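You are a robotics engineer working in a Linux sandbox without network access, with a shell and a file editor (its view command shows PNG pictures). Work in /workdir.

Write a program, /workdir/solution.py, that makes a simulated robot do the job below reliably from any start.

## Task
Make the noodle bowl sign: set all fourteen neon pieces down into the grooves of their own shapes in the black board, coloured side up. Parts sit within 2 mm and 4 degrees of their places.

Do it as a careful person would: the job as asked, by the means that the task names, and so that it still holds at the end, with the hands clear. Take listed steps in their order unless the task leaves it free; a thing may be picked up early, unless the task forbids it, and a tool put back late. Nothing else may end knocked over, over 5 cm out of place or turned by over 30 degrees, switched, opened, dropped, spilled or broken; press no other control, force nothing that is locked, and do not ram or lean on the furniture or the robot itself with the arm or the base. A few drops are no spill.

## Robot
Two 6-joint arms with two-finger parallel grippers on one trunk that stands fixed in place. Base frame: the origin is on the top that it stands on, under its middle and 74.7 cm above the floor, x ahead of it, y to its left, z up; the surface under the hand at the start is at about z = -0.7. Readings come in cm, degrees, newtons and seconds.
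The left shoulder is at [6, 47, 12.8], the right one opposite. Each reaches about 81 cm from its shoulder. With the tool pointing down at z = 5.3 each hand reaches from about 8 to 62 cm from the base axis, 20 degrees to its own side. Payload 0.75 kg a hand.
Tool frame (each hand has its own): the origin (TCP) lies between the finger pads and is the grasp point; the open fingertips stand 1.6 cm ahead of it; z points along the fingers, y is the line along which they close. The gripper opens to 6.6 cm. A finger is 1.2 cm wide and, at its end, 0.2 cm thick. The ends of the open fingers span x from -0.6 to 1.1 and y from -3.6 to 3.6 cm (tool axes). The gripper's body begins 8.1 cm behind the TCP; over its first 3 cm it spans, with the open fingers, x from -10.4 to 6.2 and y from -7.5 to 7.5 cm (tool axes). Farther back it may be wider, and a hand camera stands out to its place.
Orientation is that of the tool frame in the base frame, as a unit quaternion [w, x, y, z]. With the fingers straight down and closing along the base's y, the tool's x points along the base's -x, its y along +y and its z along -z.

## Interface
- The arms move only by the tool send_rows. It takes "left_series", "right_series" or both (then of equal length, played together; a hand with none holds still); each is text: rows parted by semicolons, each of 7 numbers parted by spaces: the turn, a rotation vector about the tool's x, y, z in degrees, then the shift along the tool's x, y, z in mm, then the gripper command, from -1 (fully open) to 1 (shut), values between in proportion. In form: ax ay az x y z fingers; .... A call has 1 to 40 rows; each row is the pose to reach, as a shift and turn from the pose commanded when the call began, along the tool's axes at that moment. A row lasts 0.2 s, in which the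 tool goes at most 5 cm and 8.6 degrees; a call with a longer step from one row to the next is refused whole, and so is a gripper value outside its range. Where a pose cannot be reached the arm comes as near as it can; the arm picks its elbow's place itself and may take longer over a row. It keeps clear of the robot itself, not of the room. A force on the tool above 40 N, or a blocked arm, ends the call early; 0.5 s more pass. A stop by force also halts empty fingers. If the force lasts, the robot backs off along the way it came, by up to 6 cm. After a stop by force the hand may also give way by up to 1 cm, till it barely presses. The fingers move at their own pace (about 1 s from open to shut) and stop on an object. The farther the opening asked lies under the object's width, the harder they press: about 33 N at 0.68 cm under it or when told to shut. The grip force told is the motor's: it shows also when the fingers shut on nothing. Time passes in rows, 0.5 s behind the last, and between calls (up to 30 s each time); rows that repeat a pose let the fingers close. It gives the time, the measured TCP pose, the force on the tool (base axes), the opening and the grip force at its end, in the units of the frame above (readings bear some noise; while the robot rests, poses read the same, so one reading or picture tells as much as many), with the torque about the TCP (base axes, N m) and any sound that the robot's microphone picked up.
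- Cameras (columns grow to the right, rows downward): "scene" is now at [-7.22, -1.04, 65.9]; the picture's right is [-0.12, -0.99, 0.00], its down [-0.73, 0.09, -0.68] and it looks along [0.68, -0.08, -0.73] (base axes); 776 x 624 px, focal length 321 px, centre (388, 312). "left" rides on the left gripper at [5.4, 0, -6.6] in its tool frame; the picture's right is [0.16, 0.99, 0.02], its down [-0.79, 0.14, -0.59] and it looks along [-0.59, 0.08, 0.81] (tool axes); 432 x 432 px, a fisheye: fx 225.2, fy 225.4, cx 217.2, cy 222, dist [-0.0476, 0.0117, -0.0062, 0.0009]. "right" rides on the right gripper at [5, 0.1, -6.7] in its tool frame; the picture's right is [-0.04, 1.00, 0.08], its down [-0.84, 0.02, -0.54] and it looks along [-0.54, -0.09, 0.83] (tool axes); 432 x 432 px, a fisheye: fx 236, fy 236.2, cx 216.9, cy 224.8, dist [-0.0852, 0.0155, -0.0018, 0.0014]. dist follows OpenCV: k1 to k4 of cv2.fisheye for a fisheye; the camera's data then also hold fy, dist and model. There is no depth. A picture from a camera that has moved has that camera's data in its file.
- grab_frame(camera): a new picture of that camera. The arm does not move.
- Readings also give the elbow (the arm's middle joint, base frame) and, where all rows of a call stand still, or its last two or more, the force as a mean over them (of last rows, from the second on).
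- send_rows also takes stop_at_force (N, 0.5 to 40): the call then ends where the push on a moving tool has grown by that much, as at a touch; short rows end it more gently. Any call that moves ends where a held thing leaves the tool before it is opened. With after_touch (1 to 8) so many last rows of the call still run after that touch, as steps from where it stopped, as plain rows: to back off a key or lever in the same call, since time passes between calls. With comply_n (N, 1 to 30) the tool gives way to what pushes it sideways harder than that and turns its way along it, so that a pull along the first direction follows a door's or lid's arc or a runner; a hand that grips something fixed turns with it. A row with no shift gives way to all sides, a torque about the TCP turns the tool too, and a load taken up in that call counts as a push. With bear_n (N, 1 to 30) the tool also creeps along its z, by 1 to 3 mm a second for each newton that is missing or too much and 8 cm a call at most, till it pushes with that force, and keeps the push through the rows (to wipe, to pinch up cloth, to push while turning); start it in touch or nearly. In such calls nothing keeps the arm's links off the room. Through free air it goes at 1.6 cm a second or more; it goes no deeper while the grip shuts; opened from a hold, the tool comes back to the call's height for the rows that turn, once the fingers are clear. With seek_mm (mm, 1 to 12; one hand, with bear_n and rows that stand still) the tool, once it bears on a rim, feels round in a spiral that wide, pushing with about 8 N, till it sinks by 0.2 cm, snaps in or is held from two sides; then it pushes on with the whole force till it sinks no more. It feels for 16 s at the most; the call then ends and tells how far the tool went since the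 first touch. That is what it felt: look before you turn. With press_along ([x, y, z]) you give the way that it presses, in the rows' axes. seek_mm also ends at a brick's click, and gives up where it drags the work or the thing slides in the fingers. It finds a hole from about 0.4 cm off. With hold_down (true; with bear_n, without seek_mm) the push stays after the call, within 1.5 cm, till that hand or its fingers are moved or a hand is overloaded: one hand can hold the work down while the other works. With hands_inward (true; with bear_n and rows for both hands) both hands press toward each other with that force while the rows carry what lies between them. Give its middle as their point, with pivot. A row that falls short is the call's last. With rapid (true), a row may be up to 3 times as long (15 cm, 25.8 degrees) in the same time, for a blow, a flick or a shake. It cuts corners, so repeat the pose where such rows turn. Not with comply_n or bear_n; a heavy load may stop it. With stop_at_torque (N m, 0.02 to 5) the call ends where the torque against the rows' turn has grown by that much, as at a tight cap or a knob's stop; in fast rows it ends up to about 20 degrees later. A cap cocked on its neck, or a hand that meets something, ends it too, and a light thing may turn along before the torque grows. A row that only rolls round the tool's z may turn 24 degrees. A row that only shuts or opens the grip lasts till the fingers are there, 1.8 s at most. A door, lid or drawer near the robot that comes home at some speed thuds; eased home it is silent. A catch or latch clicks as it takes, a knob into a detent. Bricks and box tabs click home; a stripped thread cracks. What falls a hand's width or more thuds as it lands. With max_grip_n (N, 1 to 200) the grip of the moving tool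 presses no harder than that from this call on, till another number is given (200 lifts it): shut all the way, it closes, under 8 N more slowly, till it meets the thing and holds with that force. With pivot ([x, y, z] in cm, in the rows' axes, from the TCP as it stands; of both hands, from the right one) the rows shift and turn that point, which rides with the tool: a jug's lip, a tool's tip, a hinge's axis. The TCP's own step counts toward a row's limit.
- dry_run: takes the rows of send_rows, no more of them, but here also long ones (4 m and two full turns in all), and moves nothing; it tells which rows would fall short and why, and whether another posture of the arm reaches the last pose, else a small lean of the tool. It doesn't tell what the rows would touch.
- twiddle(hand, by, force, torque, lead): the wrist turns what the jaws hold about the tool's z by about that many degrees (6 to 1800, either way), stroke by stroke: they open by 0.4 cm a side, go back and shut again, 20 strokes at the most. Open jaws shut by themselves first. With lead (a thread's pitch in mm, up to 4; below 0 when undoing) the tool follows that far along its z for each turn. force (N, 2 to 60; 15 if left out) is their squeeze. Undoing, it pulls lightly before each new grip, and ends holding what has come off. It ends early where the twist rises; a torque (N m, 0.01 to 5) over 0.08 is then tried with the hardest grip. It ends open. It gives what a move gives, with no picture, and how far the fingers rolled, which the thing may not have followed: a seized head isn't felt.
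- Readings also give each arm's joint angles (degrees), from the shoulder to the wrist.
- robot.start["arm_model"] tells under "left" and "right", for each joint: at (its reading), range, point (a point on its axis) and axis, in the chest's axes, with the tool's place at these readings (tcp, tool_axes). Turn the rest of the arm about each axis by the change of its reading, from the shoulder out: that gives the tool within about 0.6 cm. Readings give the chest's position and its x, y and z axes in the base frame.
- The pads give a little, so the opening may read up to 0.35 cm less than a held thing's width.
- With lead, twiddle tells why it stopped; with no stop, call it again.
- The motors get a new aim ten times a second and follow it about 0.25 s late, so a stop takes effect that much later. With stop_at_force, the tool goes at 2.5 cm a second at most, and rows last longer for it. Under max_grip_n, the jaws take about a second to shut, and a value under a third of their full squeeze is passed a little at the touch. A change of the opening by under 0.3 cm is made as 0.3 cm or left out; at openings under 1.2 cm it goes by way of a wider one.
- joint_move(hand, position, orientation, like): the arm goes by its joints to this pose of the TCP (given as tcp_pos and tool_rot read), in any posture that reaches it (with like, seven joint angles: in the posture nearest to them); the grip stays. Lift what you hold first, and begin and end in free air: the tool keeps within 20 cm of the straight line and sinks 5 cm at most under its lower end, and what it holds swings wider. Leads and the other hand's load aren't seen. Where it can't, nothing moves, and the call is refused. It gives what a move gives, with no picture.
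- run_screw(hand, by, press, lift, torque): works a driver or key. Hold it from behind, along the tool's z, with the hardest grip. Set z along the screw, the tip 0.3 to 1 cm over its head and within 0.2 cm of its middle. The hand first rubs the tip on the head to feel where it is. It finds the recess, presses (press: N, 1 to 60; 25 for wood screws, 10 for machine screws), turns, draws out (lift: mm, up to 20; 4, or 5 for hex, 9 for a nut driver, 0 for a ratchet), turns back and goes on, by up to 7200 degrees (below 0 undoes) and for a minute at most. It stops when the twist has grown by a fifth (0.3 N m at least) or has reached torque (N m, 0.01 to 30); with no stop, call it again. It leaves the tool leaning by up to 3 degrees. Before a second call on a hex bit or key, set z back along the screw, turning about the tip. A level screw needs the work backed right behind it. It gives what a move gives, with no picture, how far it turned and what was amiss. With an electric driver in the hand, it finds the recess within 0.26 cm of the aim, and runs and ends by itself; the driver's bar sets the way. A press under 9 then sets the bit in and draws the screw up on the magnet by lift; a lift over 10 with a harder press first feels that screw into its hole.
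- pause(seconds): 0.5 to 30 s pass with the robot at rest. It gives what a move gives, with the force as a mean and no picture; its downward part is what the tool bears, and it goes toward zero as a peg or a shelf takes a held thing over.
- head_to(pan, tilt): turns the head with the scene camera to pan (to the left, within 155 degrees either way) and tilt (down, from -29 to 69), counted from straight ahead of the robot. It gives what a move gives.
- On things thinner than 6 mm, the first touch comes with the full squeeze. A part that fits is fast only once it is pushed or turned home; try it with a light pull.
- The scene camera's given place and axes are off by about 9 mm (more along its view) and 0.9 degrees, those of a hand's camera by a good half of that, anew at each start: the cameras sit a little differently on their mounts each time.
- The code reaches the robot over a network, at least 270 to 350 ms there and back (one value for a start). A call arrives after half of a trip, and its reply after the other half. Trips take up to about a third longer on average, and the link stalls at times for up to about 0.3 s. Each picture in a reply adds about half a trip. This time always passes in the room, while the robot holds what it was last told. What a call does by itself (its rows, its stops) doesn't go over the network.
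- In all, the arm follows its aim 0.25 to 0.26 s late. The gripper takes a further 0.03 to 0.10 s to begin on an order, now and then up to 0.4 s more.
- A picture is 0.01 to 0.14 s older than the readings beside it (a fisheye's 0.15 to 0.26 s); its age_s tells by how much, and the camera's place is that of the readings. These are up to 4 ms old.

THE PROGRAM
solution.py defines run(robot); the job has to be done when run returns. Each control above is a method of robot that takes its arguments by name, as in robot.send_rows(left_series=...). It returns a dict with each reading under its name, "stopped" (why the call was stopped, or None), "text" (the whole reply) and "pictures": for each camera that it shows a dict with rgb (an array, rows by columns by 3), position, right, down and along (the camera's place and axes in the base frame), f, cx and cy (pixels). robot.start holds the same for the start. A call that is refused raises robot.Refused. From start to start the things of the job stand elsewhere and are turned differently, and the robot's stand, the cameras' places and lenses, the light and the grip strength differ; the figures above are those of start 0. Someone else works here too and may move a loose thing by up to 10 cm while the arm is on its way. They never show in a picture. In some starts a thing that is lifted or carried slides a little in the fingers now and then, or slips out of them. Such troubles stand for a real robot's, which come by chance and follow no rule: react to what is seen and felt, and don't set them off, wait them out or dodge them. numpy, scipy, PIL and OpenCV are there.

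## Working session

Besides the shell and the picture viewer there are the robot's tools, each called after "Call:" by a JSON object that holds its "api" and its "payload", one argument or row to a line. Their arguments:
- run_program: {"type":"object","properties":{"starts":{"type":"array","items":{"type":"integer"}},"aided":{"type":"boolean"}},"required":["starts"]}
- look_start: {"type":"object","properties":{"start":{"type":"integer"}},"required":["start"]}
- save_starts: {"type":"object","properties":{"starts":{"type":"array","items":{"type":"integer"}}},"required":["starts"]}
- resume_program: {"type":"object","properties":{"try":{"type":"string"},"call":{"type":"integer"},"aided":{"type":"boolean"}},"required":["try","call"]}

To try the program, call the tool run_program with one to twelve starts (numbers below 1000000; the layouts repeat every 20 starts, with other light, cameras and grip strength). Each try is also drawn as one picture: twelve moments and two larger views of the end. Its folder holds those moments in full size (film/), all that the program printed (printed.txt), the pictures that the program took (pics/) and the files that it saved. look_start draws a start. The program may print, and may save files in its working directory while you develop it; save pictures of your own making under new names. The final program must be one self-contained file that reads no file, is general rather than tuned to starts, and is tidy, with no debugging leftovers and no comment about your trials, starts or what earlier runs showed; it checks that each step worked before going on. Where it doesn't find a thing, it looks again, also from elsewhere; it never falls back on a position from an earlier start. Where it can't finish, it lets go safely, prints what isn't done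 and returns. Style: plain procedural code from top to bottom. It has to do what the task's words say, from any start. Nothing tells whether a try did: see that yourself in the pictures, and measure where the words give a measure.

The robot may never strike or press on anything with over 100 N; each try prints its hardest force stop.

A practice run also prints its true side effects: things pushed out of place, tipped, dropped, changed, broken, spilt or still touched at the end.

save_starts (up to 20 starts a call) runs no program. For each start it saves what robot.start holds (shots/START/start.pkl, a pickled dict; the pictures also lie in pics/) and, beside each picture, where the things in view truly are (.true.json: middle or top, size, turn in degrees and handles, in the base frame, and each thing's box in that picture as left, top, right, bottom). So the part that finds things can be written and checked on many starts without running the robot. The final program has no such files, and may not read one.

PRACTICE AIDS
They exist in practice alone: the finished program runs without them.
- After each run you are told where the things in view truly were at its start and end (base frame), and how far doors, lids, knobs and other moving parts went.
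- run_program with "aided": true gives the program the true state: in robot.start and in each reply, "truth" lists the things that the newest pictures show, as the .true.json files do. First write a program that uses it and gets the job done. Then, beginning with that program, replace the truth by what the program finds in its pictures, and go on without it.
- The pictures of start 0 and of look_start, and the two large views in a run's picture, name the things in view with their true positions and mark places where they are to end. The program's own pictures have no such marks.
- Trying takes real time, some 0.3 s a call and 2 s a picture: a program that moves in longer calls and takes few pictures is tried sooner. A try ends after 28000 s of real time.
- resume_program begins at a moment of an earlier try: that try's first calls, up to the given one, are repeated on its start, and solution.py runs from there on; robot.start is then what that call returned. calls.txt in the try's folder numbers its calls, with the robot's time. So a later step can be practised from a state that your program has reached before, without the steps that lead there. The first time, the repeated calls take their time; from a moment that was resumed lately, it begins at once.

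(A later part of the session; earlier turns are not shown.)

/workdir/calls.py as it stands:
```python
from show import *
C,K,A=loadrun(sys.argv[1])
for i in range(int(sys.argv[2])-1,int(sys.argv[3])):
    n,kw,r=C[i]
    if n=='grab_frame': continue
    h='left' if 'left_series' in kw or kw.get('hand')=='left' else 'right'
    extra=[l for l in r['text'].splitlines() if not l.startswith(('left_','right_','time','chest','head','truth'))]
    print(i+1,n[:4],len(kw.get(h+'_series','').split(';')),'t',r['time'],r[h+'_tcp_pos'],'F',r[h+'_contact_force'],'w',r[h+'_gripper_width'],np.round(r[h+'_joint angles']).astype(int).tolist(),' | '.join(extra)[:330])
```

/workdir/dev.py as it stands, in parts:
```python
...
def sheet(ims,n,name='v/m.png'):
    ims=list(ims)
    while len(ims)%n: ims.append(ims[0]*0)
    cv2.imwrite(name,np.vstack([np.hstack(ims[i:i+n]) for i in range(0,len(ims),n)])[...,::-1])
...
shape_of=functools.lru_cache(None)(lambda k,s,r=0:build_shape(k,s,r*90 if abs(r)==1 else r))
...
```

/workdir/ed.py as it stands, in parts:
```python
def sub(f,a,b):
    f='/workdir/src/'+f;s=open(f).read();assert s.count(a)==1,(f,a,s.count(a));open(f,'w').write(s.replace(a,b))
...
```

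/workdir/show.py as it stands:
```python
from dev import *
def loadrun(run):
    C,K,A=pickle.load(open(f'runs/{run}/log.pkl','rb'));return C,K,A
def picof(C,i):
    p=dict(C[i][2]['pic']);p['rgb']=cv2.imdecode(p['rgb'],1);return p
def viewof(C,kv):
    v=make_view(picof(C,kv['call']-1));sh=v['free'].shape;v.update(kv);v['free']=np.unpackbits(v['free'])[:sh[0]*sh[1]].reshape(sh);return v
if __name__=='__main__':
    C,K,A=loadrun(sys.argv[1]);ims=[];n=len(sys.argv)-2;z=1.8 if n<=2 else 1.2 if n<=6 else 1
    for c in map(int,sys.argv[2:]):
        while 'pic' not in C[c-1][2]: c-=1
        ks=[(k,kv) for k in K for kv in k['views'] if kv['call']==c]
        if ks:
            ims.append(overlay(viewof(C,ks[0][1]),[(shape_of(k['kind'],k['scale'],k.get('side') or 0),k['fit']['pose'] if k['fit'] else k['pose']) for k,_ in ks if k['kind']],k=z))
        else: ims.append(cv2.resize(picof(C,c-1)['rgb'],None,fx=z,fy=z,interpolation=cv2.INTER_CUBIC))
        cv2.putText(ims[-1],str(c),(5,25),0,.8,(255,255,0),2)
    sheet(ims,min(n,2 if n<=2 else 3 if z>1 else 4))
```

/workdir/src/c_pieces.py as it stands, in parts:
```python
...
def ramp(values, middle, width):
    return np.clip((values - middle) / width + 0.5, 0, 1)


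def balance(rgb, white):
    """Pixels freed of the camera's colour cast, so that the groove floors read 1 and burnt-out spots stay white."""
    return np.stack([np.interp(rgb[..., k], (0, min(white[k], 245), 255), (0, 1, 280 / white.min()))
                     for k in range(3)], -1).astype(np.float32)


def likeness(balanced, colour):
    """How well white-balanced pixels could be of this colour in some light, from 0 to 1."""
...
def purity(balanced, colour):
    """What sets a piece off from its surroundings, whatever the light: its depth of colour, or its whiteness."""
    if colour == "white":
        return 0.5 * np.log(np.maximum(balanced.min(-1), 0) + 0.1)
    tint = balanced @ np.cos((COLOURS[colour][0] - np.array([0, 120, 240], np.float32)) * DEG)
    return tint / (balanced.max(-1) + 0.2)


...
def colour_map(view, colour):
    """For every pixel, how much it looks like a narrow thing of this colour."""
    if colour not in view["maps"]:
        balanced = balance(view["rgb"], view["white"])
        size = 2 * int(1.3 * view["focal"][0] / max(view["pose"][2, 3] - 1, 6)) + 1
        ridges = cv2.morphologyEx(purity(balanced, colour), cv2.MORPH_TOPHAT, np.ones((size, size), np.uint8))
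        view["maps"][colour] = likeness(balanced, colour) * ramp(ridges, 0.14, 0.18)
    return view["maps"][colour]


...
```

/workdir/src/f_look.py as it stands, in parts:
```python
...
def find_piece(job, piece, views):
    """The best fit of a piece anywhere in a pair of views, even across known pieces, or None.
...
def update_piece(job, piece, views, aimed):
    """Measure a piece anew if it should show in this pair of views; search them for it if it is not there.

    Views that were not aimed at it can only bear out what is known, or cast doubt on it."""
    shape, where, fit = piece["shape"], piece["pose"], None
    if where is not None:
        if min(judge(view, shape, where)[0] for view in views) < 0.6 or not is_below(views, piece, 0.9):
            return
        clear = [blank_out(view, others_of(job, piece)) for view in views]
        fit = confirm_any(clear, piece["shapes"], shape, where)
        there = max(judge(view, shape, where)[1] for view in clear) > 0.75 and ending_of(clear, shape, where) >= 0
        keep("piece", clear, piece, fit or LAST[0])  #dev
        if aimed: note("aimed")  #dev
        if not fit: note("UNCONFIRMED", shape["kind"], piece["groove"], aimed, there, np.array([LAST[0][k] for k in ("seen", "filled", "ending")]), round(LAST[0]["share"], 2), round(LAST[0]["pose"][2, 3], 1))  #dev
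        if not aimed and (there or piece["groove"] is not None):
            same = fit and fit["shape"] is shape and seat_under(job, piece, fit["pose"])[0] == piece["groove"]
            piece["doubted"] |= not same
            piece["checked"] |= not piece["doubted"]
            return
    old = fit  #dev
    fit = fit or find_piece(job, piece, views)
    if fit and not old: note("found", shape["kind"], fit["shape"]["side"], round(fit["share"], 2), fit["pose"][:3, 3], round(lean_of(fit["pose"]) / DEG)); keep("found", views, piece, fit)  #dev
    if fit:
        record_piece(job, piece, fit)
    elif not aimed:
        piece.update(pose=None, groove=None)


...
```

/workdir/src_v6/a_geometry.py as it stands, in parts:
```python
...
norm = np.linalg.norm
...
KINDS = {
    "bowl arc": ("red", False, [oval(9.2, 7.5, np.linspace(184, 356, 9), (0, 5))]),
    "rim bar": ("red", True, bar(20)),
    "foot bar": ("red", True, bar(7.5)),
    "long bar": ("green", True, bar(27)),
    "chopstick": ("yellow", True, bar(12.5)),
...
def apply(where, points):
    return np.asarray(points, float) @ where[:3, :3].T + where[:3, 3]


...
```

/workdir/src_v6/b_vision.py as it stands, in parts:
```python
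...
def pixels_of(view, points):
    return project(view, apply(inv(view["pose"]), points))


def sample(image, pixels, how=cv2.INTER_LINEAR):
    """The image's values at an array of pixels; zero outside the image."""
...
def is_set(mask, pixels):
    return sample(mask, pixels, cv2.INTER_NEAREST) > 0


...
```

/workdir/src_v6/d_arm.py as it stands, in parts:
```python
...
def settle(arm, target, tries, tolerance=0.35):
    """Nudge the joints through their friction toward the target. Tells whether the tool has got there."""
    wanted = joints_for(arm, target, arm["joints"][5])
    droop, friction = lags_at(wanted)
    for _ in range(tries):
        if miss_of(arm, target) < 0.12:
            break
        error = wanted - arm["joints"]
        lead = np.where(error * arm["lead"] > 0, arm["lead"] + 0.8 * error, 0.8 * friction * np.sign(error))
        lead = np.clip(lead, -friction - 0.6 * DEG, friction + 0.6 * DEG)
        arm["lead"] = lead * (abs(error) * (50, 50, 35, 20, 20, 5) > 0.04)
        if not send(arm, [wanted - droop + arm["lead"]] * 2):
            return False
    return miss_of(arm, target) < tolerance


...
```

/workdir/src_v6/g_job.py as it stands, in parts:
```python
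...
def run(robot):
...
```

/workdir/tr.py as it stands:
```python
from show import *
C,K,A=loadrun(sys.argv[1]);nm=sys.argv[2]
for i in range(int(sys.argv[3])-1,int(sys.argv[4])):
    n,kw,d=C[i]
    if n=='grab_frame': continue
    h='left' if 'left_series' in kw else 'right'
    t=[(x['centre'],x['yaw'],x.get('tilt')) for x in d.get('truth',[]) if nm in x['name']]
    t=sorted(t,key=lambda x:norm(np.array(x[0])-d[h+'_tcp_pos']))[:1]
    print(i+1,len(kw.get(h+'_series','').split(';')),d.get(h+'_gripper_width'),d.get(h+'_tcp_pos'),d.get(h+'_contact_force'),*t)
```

```bash
cd /workdir && python3 show.py 028_start203 519 591 639 643 742 746
```

```text
(no output)
```

View /workdir/v/m.png

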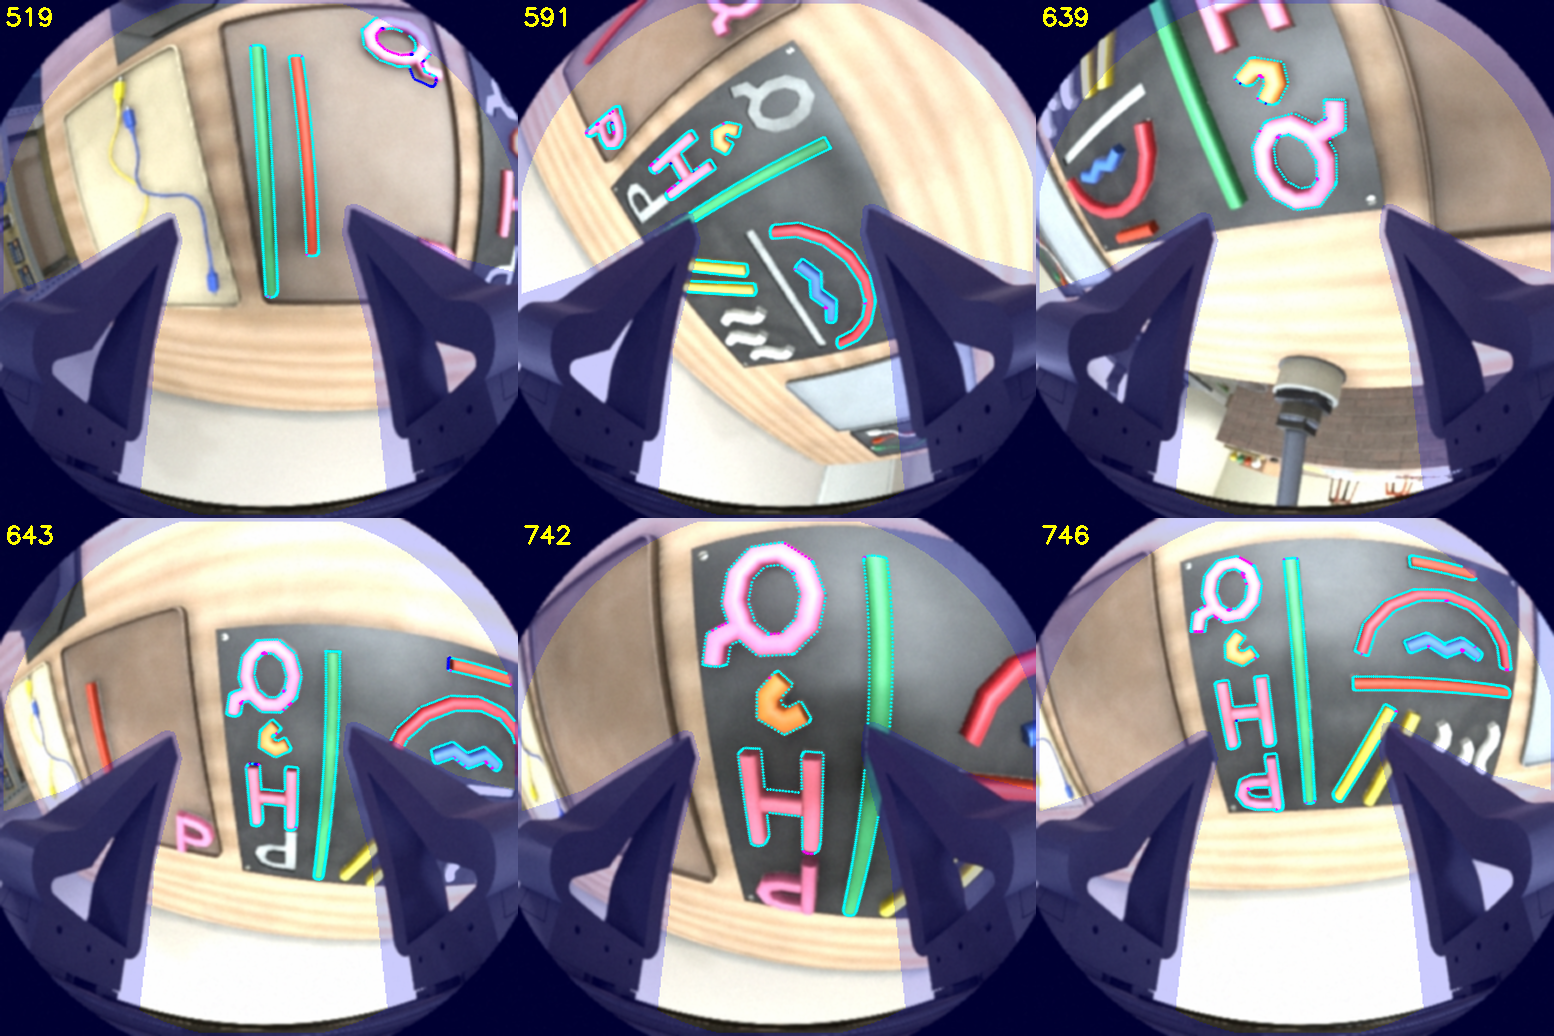

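```bash
cd /workdir && cat > t_burn.py <<'E'
from show import *
from multiprocessing import Pool
def one(run):
    C,K,A=loadrun(run);out=[]
    for k in K:
        if k['tag']=='piece' and k['fit'] and k['fit']['share']>0.8 and k['fit'].get('filled',1)<0.85 and not k['side']:
            sh=shape_of(k['kind'],k['scale'],0)
            for kv in k['views']:
                v=viewof(C,kv);px=pixels_of(v,apply(k['fit']['pose'],sh['core']));px=px[is_set(v['free'],px)]
                m=sample(colour_map(v,sh['colour']),px)<=0.3
                if m.mean()>0.25:
                    rgb=sample(v['rgb'],px[m]);b=balance(rgb,v['white'])
                    hsv=np.median(cv2.cvtColor(b[None],cv2.COLOR_RGB2HSV)[0],0)
                    out.append((run[4:],k['call'],k['kind'],round(1-m.mean(),2),np.median(rgb,0).round().astype(int),int(hsv[0]),round(float(hsv[1]),2),round(float(np.median(likeness(b[None],sh['colour']))),2),round(float(np.median(purity(b,sh['colour']))),2)))
    return out
with Pool(2) as p: R=sum(p.map(one,[d[5:] for a in sys.argv[1:] for d in sorted(glob.glob(f'runs/{a}*'))]),[])
import collections
print(collections.Counter((e[0],e[2]) for e in R))
seen=collections.Counter()
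for e in sorted(R,key=lambda e:e[3]):
    seen[e[0],e[2]]+=1
    if seen[e[0],e[2]]<4: print(*e)
E
python3 t_burn.py 028 025 022
```

```text
Counter({('start203', 'accent hook'): 19, ('start203', 'letter O'): 12, ('start203', 'letter H'): 2, ('start105', 'letter P'): 1, ('start119', 'bowl arc'): 1})
start203 162 letter O 0.0 [255 252 255] 300 0.04 0.0 0.03
start203 553 accent hook 0.0 [255 253 188] 56 0.37 0.0 0.26
start203 587 accent hook 0.0 [255 255 223] 59 0.25 0.0 0.18
start203 639 accent hook 0.0 [255 255 214] 59 0.28 0.0 0.2
start203 742 letter O 0.0 [254 254 254] 183 0.01 0.0 0.0
start203 746 letter O 0.0 [255 254 255] 305 0.02 0.0 0.01
start203 587 letter H 0.31 [255 249 255] 300 0.08 0.0 0.07
start119 278 bowl arc 0.52 [30 24 20] 30 0.31 0.0 0.12
start105 65 letter P 0.59 [255 220 238] 323 0.2 0.88 0.15
start203 81 letter H 0.73 [255 239 255] 301 0.19 0.86 0.16
```

```bash
cd /workdir && cat > t_burn2.py <<'E'
from show import *
C,K,A=loadrun('028_start203');ims=[]
def cm(view,colour,mode):
    balanced = balance(view["rgb"], view["white"])
    size = 2 * int(1.3 * view["focal"][0] / max(view["pose"][2, 3] - 1, 6)) + 1
    ridges = cv2.morphologyEx(purity(balanced, colour), cv2.MORPH_TOPHAT, np.ones((size, size), np.uint8))
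    f=(likeness(balanced, colour) * ramp(ridges, 0.14, 0.18)).astype(np.float32)
    if mode==0: return f
    k=np.ones((size//2|1,)*2,np.uint8)
    g=cv2.morphologyEx(f,cv2.MORPH_CLOSE,k) if mode==1 else cv2.dilate(f,k)
    return np.where(view['rgb'].max(2)>250,g,f)
for k in K:
    if k['tag']=='piece' and k['fit'] and k['fit']['share']>0.8 and k['fit'].get('filled',1)<0.8 and not k['side']:
        sh=shape_of(k['kind'],k['scale'],0);r=[]
        for kv in k['views']:
            v=viewof(C,kv);px=pixels_of(v,apply(k['fit']['pose'],sh['core']));px=px[is_set(v['free'],px)]
            r.append([(sample(cm(v,sh['colour'],m),px)>0.3).mean() for m in range(3)])
            if r[-1][0]<.1 and len(ims)<32 and (k['kind']!='accent hook' or len(ims)<12):
                c=px.mean(0).astype(int).clip(60,372);cr=lambda im:cv2.resize(im[c[1]-60:c[1]+60,c[0]-60:c[0]+60].astype(np.uint8),None,fx=1.6,fy=1.6)
                ims+=[cr(v['rgb'])]+[cr(np.dstack([cm(v,sh['colour'],m)*255]*3)) for m in range(3)]
        print(k['call'],k['kind'],np.mean(r,0).round(2).tolist())
sheet(ims,8)
E
python3 t_burn2.py
```

```text
162 letter O [0.4, 1.0, 1.0]
487 letter O [0.61, 1.0, 1.0]
515 accent hook [0.55, 1.0, 1.0]
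549 accent hook [0.68, 1.0, 1.0]
553 accent hook [0.37, 1.0, 1.0]
587 letter H [0.66, 1.0, 1.0]
587 accent hook [0.5, 1.0, 1.0]
591 accent hook [0.11, 1.0, 1.0]
603 accent hook [0.53, 1.0, 1.0]
607 letter O [0.74, 1.0, 1.0]
611 letter O [0.76, 1.0, 1.0]
611 accent hook [0.13, 1.0, 1.0]
639 letter O [0.75, 1.0, 1.0]
639 accent hook [0.5, 1.0, 1.0]
643 letter O [0.44, 1.0, 1.0]
643 accent hook [0.5, 1.0, 1.0]
647 accent hook [0.5, 1.0, 1.0]
673 accent hook [0.5, 1.0, 1.0]
709 accent hook [0.47, 1.0, 1.0]
738 accent hook [0.18, 1.0, 1.0]
742 letter O [0.3, 1.0, 1.0]
746 letter O [0.07, 1.0, 1.0]
746 accent hook [0.24, 1.0, 1.0]
```

View /workdir/v/m.png

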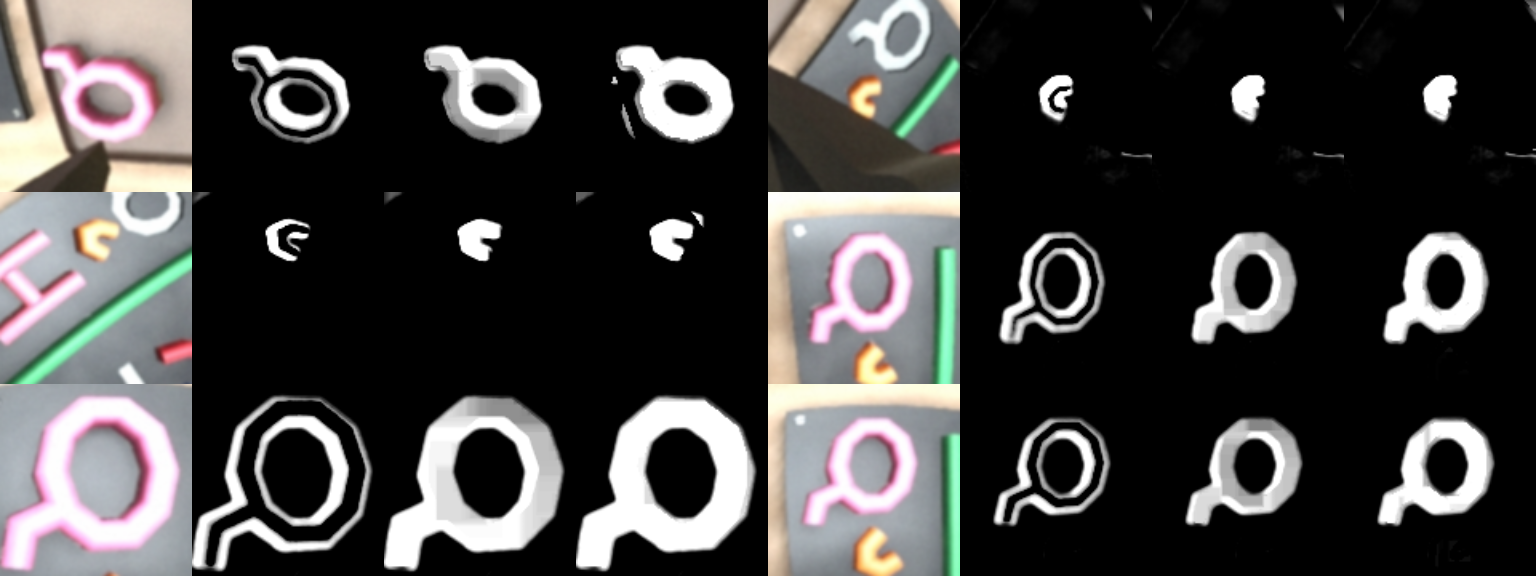

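```bash
cd /workdir && python3 - <<'E'
from ed import *
sub('c_pieces.py','''    """For every pixel, how much it looks like a narrow thing of this colour."""
''','''    """For every pixel, how much it looks like a narrow thing of this colour.
    A top that is burnt out by the light counts as its flanks do."""
''')
sub('c_pieces.py','''        view["maps"][colour] = likeness(balanced, colour) * ramp(ridges, 0.14, 0.18)
''','''        like = likeness(balanced, colour) * ramp(ridges, 0.14, 0.18)
        bridged = cv2.morphologyEx(like, cv2.MORPH_CLOSE, np.ones((size // 4 * 2 + 1,) * 2, np.uint8))
        view["maps"][colour] = like if colour == "white" else np.where(view["rgb"].max(2) > 250, bridged, like)
''')
E
./mk.sh; awk '$1>=379 && $1<=429' runs/028_start203/notes.txt | grep -v '  off' | cut -c1-150; python3 show.py 028_start203 383 385 399 401 409 411
```

```text
1694 solution.py
379 track 1213 0.99 [ 0.1  1.0  0.4 -0.0  0.1 -0.1]
379 aimed
383 aimed
383 ===== steam wave left  9 1.6 tilt 24 0 lean 0 [-25.8 -11.1  -0.8]
385 close True 78 1.0 1.0 1.0 [ 0.1  0.3  0.6  0.0  0.0 -0.0]
391 STOPPED send_rows stopped in row 1 (left hand): the held thing left the tool; the commanded pose is now the measured one
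391 shut 0.0 [ 1.9 -1.8 -0.6  0.2  0.5  0.1]
395 GRIP FAILED
399 aimed
399 ===== bowl arc left  0 2.0 tilt 0 0 lean 6 [-32.8   6.5  -0.5]
401 close False 133 0.57 0.87 0.87 [-0.2  0.9  0.4 -0.1 -0.2  0.8]
408 shut 1.12 [-0.0 -0.1  0.9  0.0  0.0 -0.0]
411 held 70 0.84 [-2.3  0.5  0.4 -1.2 -3.3  0.0] [0.9 0.2 0.6 1.9 0.7 0.6]
411 track 237 0.94 [-0.4 -0.6  0.5  0.0  0.0 -0.2]
413 held 76 0.89 [-0.6  0.1  0.2 -0.2  0.6 -0.2] [0.9 0.2 0.7 1.8 0.7 0.5]
413 track 157 0.81 [ 0.0  0.1  0.5  0.1 -0.0 -0.1]
416 WIGGLE [ 0.2 -0.5 -0.9 -0.0 -0.1 -0.0]
417 WIGGLE [ 2.0  0.2 -0.5  0.3 -0.2 -0.3]
418 WIGGLE [ 2.6 -0.3 -0.6  0.1 -0.2 -0.6]
425 track 1180 1.0 [-0.2  0.2  0.2  0.1 -0.0  0.3]
425 aimed
425 UNCONFIRMED bowl arc None True True [1.0 0.9 1.0] 0.59 0.3
425 found bowl arc 0 0.99 [-4.1 -7.7  0.2] 1
425 NOT SEATED
429 track 1724 1.0 [ 0.0  0.1  0.0 -0.0  0.0 -0.1]
429 aimed
429 ===== bowl arc left  0 1.8 tilt 0 0 lean 0 [-4.1 -7.7  0.1]
```

View /workdir/v/m.png

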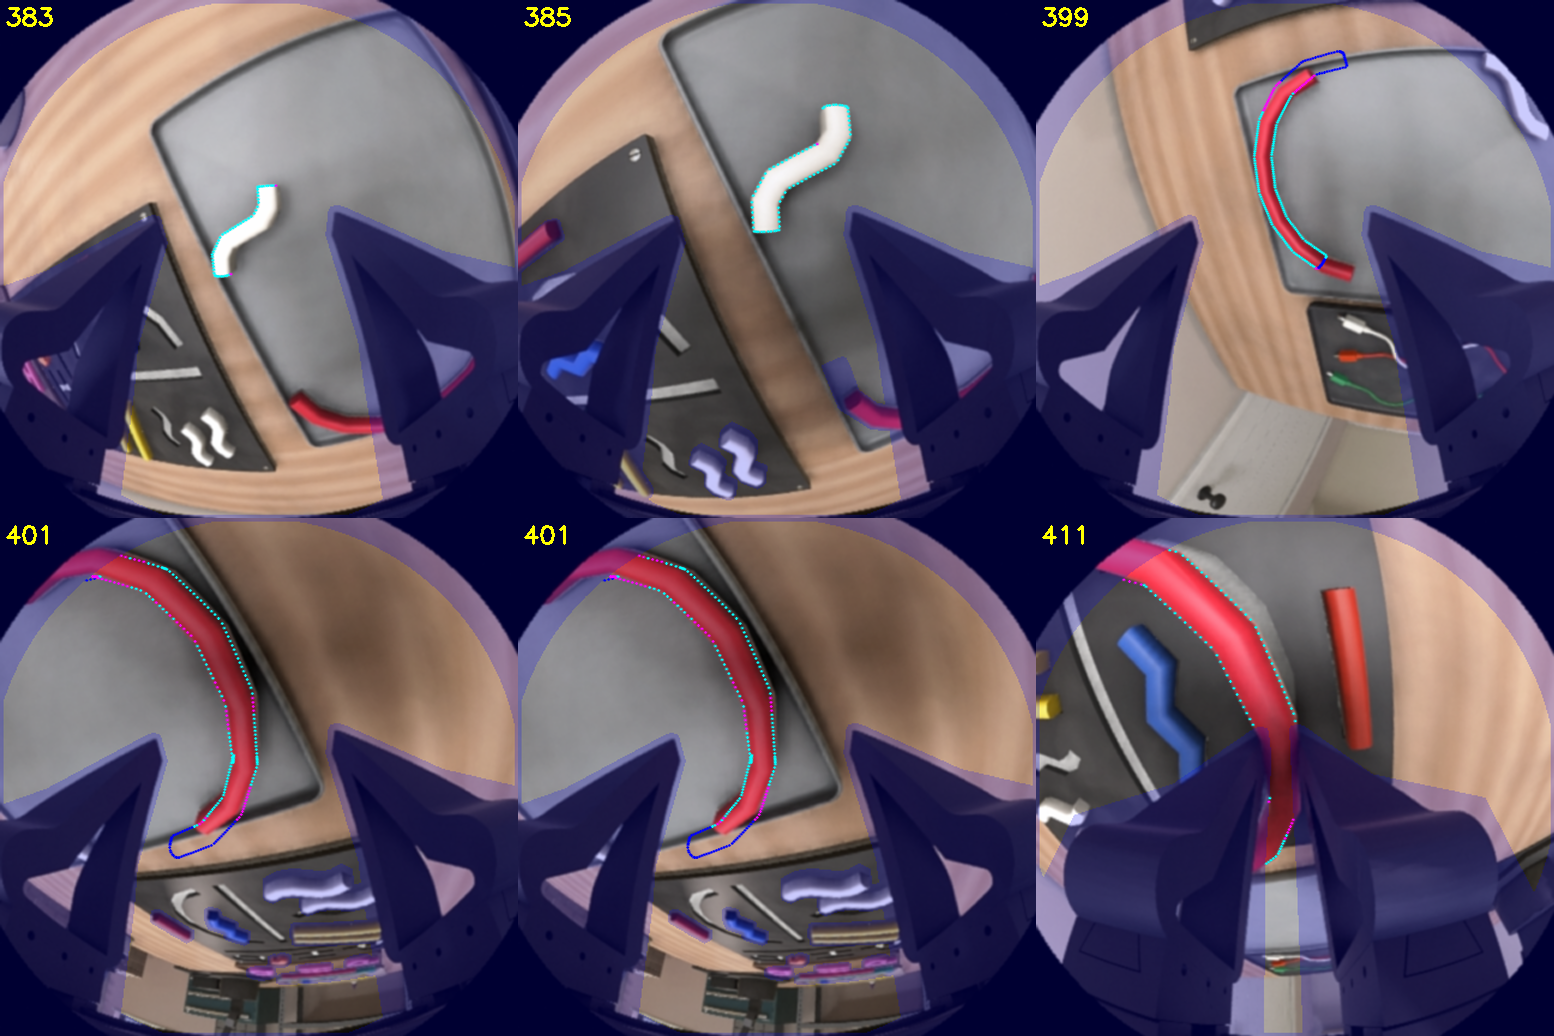

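```bash
cd /workdir && python3 - <<'E'
from ed import *
sub('f_look.py','''    fit = fit or find_piece(job, piece, views)
    if fit and not old:''','''    # A curved piece also fits fairly well when its model has slid along it.
    if not fit or (fit["share"] < 0.85 and not shape["half_turn"]):
        fit = max(filter(None, (fit, find_piece(job, piece, views))), key=lambda each: each["merit"], default=None)
    if fit and fit is not old:''')
E
./mk.sh; cat dev.py | head -40; cat > t_arc.py <<'E'
from show import *
from multiprocessing import Pool
def one(run):
    C,K,A=loadrun(run);out=[]
    for k in K:
        if k['tag']=='piece' and k['fit'] and 0.62<k['fit']['share']<0.85 and not KINDS[k['kind']][1] and not k['side']:
            sh=shape_of(k['kind'],k['scale'],0);vs=[viewof(C,v) for v in k['views']]
            P=[dict(shape=shape_of(o[0],k['scale'],s),pose=o[1],groove=o[2]) for o,s in zip(k['others'],k['sides'])]
            p=dict(shapes=[sh],shape=sh,pose=k['pose'],groove=None)
            f=find_piece(dict(pieces=P+[p],board=None),p,vs)
            out.append((run[4:],k['call'],k['kind'],round(k['fit']['share'],2),f and round(f['share'],2),f and round(float(norm((f['pose']-k['fit']['pose'])[:3,3])),2)))
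    return out
with Pool(2) as p: R=sum(p.map(one,[d[5:] for a in sys.argv[1:] for d in sorted(glob.glob(f'runs/{a}*'))]),[])
print(len(R));[print(*e) for e in R if e[4] and e[4]>e[3]+.02]
E
python3 t_arc.py 028 025
```

```text
1696 solution.py
import glob,pickle,time,sys
exec(''.join(open(f).read()+'\n' for f in sorted(glob.glob('/workdir/src/*.py'))))
from lib0 import load
np.set_printoptions(linewidth=200,suppress=True,precision=2)
NM={'neon chopstick bar':'chopstick','neon letter p':'letter P','neon letter h':'letter H','neon letter o':'letter O'}
_C={k:(lambda so:(so.min(0)+so.max(0))/2)(build_shape(k,1)['sole']) for k in KINDS}
def truth(t):
    b=t[0];sc=(b['size'][0]+b['size'][1])/70;B=flat(*b['centre'][:2],b['foot_top_z'][1],b['yaw']*DEG);out=[]
    for x in t:
        if x['name'].startswith('neon'):
            k=NM.get(x['name'],x['name'][5:]);c=_C[k]*sc
            out.append((k,inv(B)@flat(*x['centre'][:2],x['foot_top_z'][0],x['yaw']*DEG)@flat(-c[0],-c[1],0)))
    return sc,B,out
def six(T): return to_six(T)*[10,10,10,1/DEG,1/DEG,1/DEG]
def overlay(view,items=(),board=None,k=2,reach=3):
    im=view['rgb'].copy();im[view['free']==0]=im[view['free']==0]*.8+[0,0,50]
    im=cv2.resize(np.clip(im,0,255).astype(np.uint8),None,fx=k,fy=k,interpolation=cv2.INTER_CUBIC)
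    def dots(px,off):
        for p,o in zip(px,off):
            cv2.circle(im,tuple(np.round(((p+.5)*k-.5)*8).astype(int)),6,(0,255,255) if abs(o)<.8 else (255,0,255) if np.isfinite(o) else (0,0,255),-1,cv2.LINE_AA,3)
    for sh,T in items:
        p,g,o=measure_piece(view,sh,T,reach);dots(pixels_of(view,apply(T,p)),o)
    if board:
        p,g,o=measure_board(view,visible_board_edges(board,view['pose'][:3,3]),np.eye(4),reach);dots(pixels_of(view,p),o)
    return im
def sheet(ims,n,name='v/m.png'):
    ims=list(ims)
    while len(ims)%n: ims.append(ims[0]*0)
    cv2.imwrite(name,np.vstack([np.hstack(ims[i:i+n]) for i in range(0,len(ims),n)])[...,::-1])
def setview(e):
    v=make_view(dict(e['pic'],rgb=cv2.imdecode(e['pic']['rgb'],1)));v.update(pose=e['pose'],white=e['white'],free=np.unpackbits(e['free']).reshape(432,432));return v
import functools
shape_of=functools.lru_cache(None)(lambda k,s,r=0:build_shape(k,s,r*90 if abs(r)==1 else r))
LAST=[]
def note(*a): pass
def keep(*a): pass
19
start201 64 bowl arc 0.7 0.98 2.29
start201 68 bowl arc 0.71 1.0 2.29
start203 64 bowl arc 0.64 1.0 2.19
start203 68 bowl arc 0.66 0.98 2.25
start203 399 bowl arc 0.64 1.0 2.4
start138 311 bowl arc 0.74 1.0 2.48
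```

```bash
cd /workdir && python3 calls.py 028_start203 190 196 | cut -c1-200; python3 calls.py 028_start210 92 101 | cut -c1-200; awk '$1>=86 && $1<=108' runs/028_start210/notes.txt | grep -v '  off' | cut -c1-150; python3 tr.py 028_start210 foot 84 108; python3 show.py 028_start210 93 104
```

```text
190 send 7 t 417.1 [35.0, -1.54, 5.8] F [2.1, -6.0, 0.2] w 6.55 [69, 38, 0, 72, -35, 61, -104] left joints allow a turn about the tool's z of: [70.0, -280.0]
192 send 3 t 419.5 [34.97, -1.37, 5.56] F [-0.8, 2.0, -2.0] w 2.55 [69, 38, 0, 72, -35, 61, -104] left joints allow a turn about the tool's z of: [70.0, -280.0]
193 send 3 t 420.9 [34.99, -1.45, 4.82] F [0.7, -1.5, 4.3] w 2.55 [69, 39, 0, 73, -35, 60, -103] left joints allow a turn about the tool's z of: [70.0, -270.0]
194 send 2 t 422.2 [35.27, -1.35, 4.3] F [-4.6, 8.4, 2.3] w 2.55 [69, 39, 0, 73, -36, 60, -103] left joints allow a turn about the tool's z of: [70.0, -270.0]
195 send 2 t 423.4 [35.3, -1.34, 4.55] F [0.3, -0.7, -6.3] w 2.55 [69, 39, 0, 72, -35, 60, -103] left joints allow a turn about the tool's z of: [70.0, -270.0]
196 send 2 t 424.6 [35.42, -1.52, 4.84] F [-4.3, 11.8, -0.4] w 2.55 [69, 39, 0, 72, -35, 60, -103] left joints allow a turn about the tool's z of: [70.0, -270.0]
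92 send 8 t 209.8 [27.54, -0.68, 8.83] F [5.6, 10.9, -1.3] w 6.61 [67, 20, 0, 94, -6, 44, -68] right joints allow a turn about the tool's z of: [240.0, -100.0]
94 send 7 t 212.8 [28.38, 3.23, 5.73] F [-4.4, -8.0, -0.2] w 6.61 [66, 44, 0, 54, 0, 82, -73] right joints allow a turn about the tool's z of: [240.0, -100.0]
96 send 3 t 215.2 [28.4, 3.18, 5.74] F [-5.9, -14.4, -2.2] w 2.51 [66, 44, 0, 54, 0, 82, -73] right joints allow a turn about the tool's z of: [240.0, -100.0]
97 send 5 t 217.0 [28.56, 3.28, 4.15] F [-2.0, -4.8, 2.4] w 2.51 [66, 46, 0, 55, 0, 80, -73] right joints allow a turn about the tool's z of: [240.0, -100.0]
98 send 2 t 218.2 [28.67, 3.27, 3.91] F [-7.2, -14.5, -0.6] w 2.51 [66, 46, 0, 54, 0, 80, -73] right joints allow a turn about the tool's z of: [240.0, -100.0]
99 send 2 t 219.5 [28.8, 3.37, 4.36] F [-1.2, -2.7, -1.1] w 2.51 [66, 46, 0, 54, 0, 80, -73] right joints allow a turn about the tool's z of: [240.0, -100.0]
100 send 2 t 220.7 [28.75, 3.22, 3.67] F [3.6, 7.8, 1.2] w 2.51 [66, 46, 0, 55, 0, 79, -73] right joints allow a turn about the tool's z of: [240.0, -100.0]
101 send 33 t 228.6 [27.56, -0.51, 9.62] F [1.3, 0.4, 2.0] w 6.61 [67, 19, 0, 93, -6, 44, 112] right joints allow a turn about the tool's z of: [60.0, -280.0]
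88 track 1585 0.99 [ 0.4 -0.6 -0.2 -0.1  0.1 -0.1]
88 aimed
93 track 1261 1.0 [ 0.4  0.6  0.2 -0.0 -0.0  0.0]
93 aimed
93 ===== foot bar right  2 0.5 tilt 0 0 lean 0 [-9.4  3.5  0.1]
95 close True 94 1.0 1.0 1.0 [ 0.3 -0.0 -0.6 -0.1  0.0  0.1]
100 NOT DOWN [ 0.8  0.6 -9.9 -0.0  0.2  0.0]
100 GRIP FAILED
104 track 1638 0.99 [ 0.2  0.5 -0.6  0.0 -0.1 -0.1]
104 aimed
104 ===== foot bar right  2 0.5 tilt 0 0 lean 0 [-9.3  3.5 -0.0]
106 close True 82 0.98 1.0 1.0 [ 0.5  0.8  0.6 -0.0  0.1  0.1]
84 5 2.43 [30.84, 2.78, 5.35] [0.8, -0.3, -4.9] ([29.5, 2.8, 1.4], -39.0, 0)
85 6 6.57 [28.73, 1.34, 10.88] [-2.2, 6.1, -0.8] ([29.5, 2.8, 1.4], -39.0, 0)
87 8 6.57 [31.29, 5.1, 9.4] [3.7, -5.9, -1.1] ([29.5, 2.8, 1.4], -39.0, 0)
89 29 6.57 [29.49, 58.6, 21.76] [6.6, 1.3, 4.1] ([29.5, 2.8, 1.4], -39.0, 0)
90 33 6.61 [30.13, 3.04, 10.34] [0.7, 1.5, 1.0] ([29.5, 2.8, 1.4], -39.0, 0)
92 8 6.61 [27.54, -0.68, 8.83] [5.6, 10.9, -1.3] ([29.5, 2.8, 1.4], -39.0, 0)
94 7 6.61 [28.38, 3.23, 5.73] [-4.4, -8.0, -0.2] ([29.5, 2.8, 1.4], -39.0, 0)
96 3 2.51 [28.4, 3.18, 5.74] [-5.9, -14.4, -2.2] ([29.5, 2.8, 1.4], -39.0, 0)
97 5 2.51 [28.56, 3.28, 4.15] [-2.0, -4.8, 2.4] ([29.5, 2.8, 1.4], -39.0, 0)
98 2 2.51 [28.67, 3.27, 3.91] [-7.2, -14.5, -0.6] ([29.5, 2.8, 1.4], -39.0, 0)
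99 2 2.51 [28.8, 3.37, 4.36] [-1.2, -2.7, -1.1] ([29.5, 2.8, 1.4], -39.0, 0)
100 2 2.51 [28.75, 3.22, 3.67] [3.6, 7.8, 1.2] ([29.5, 2.8, 1.4], -39.0, 0)
101 33 6.61 [27.56, -0.51, 9.62] [1.3, 0.4, 2.0] ([29.5, 2.8, 1.4], -39.0, 0)
103 8 6.61 [30.07, 3.21, 10.52] [-4.8, -7.3, -0.8] ([29.5, 2.8, 1.4], -39.0, 0)
105 5 6.61 [31.26, 1.35, 5.15] [6.6, 12.4, -0.8] ([29.5, 2.8, 1.4], -39.0, 0)
107 3 2.43 [31.24, 1.25, 4.77] [7.5, 15.1, -0.8] ([29.5, 2.8, 1.4], -39.0, 0)
108 2 2.43 [31.27, 1.29, 4.33] [0.1, 1.7, 4.1] ([29.5, 2.8, 1.4], -39.0, 0)
```

View /workdir/v/m.png

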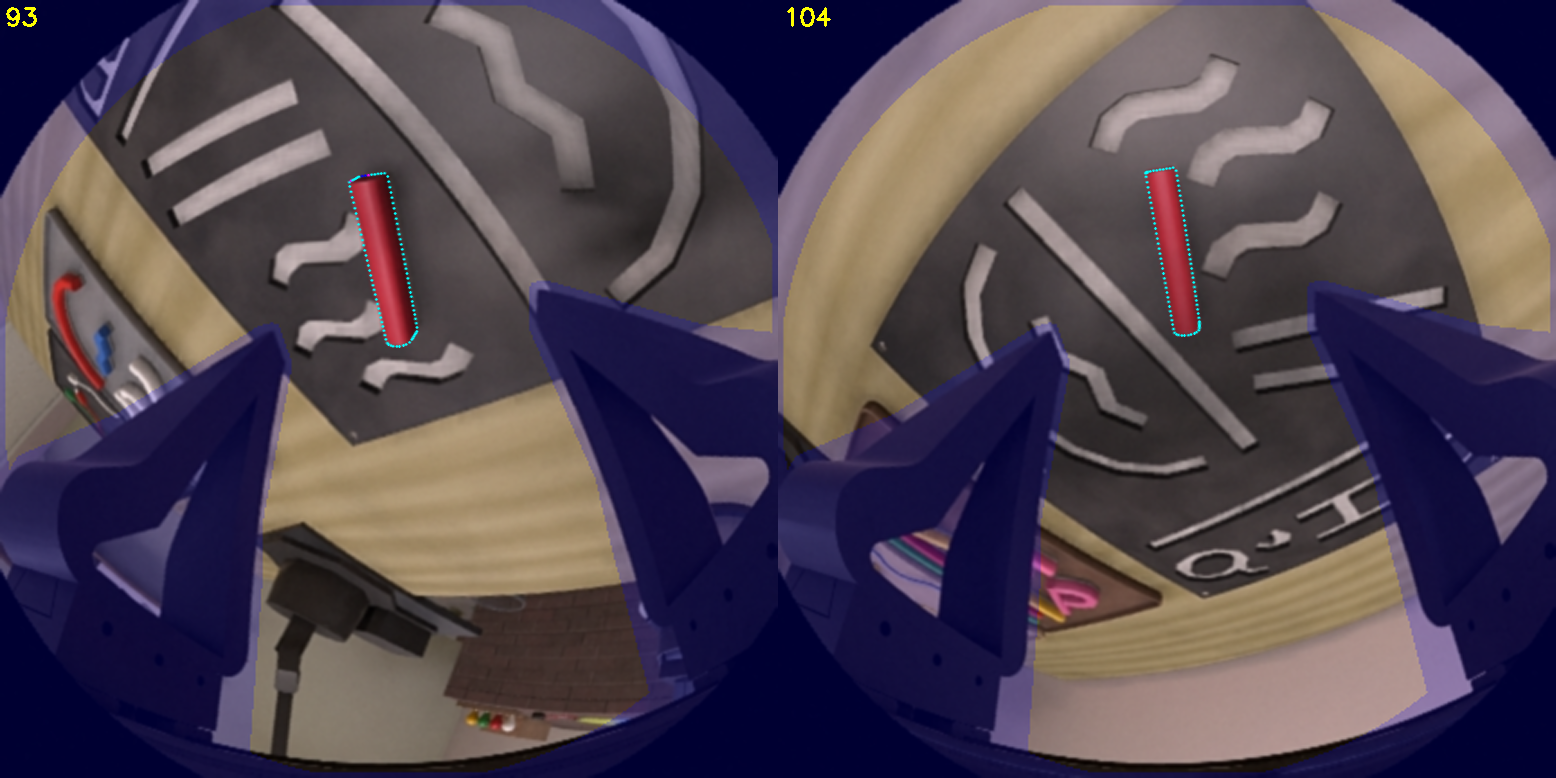

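```bash
cd /workdir && python3 - <<'E'
from ed import *
sub('d_arm.py','''    """Nudge the joints through their friction toward the target. Tells whether the tool has got there."""
''','''    """Nudge the joints through their friction toward the target, more gently where a nudge has overshot.
    Tells whether the tool has got there."""
''')
sub('d_arm.py','''    for _ in range(tries):
        if miss_of''','''    for attempt in range(tries):
        if miss_of''')
sub('d_arm.py','''        lead = np.where(error * arm["lead"] > 0, arm["lead"] + 0.8 * error, 0.8 * friction * np.sign(error))
''','''        back = np.sign(error) * np.maximum(0.8 * friction - abs(error) * (attempt > 0), 0)
        lead = np.where(error * arm["lead"] > 0, arm["lead"] + 0.8 * error, back)
''')
E
./mk.sh; python3 lint.py; cp -r src src_v7
```

```text
1698 solution.py
unused set()
from_six undefined set() unused set() shadows {'six'}
send undefined set() unused set() shadows {'six'}
miss_of undefined set() unused set() shadows {'six'}
long [1290, 1337, 1347, 1444, 1491, 1507, 1565, 1669, 1671]
```

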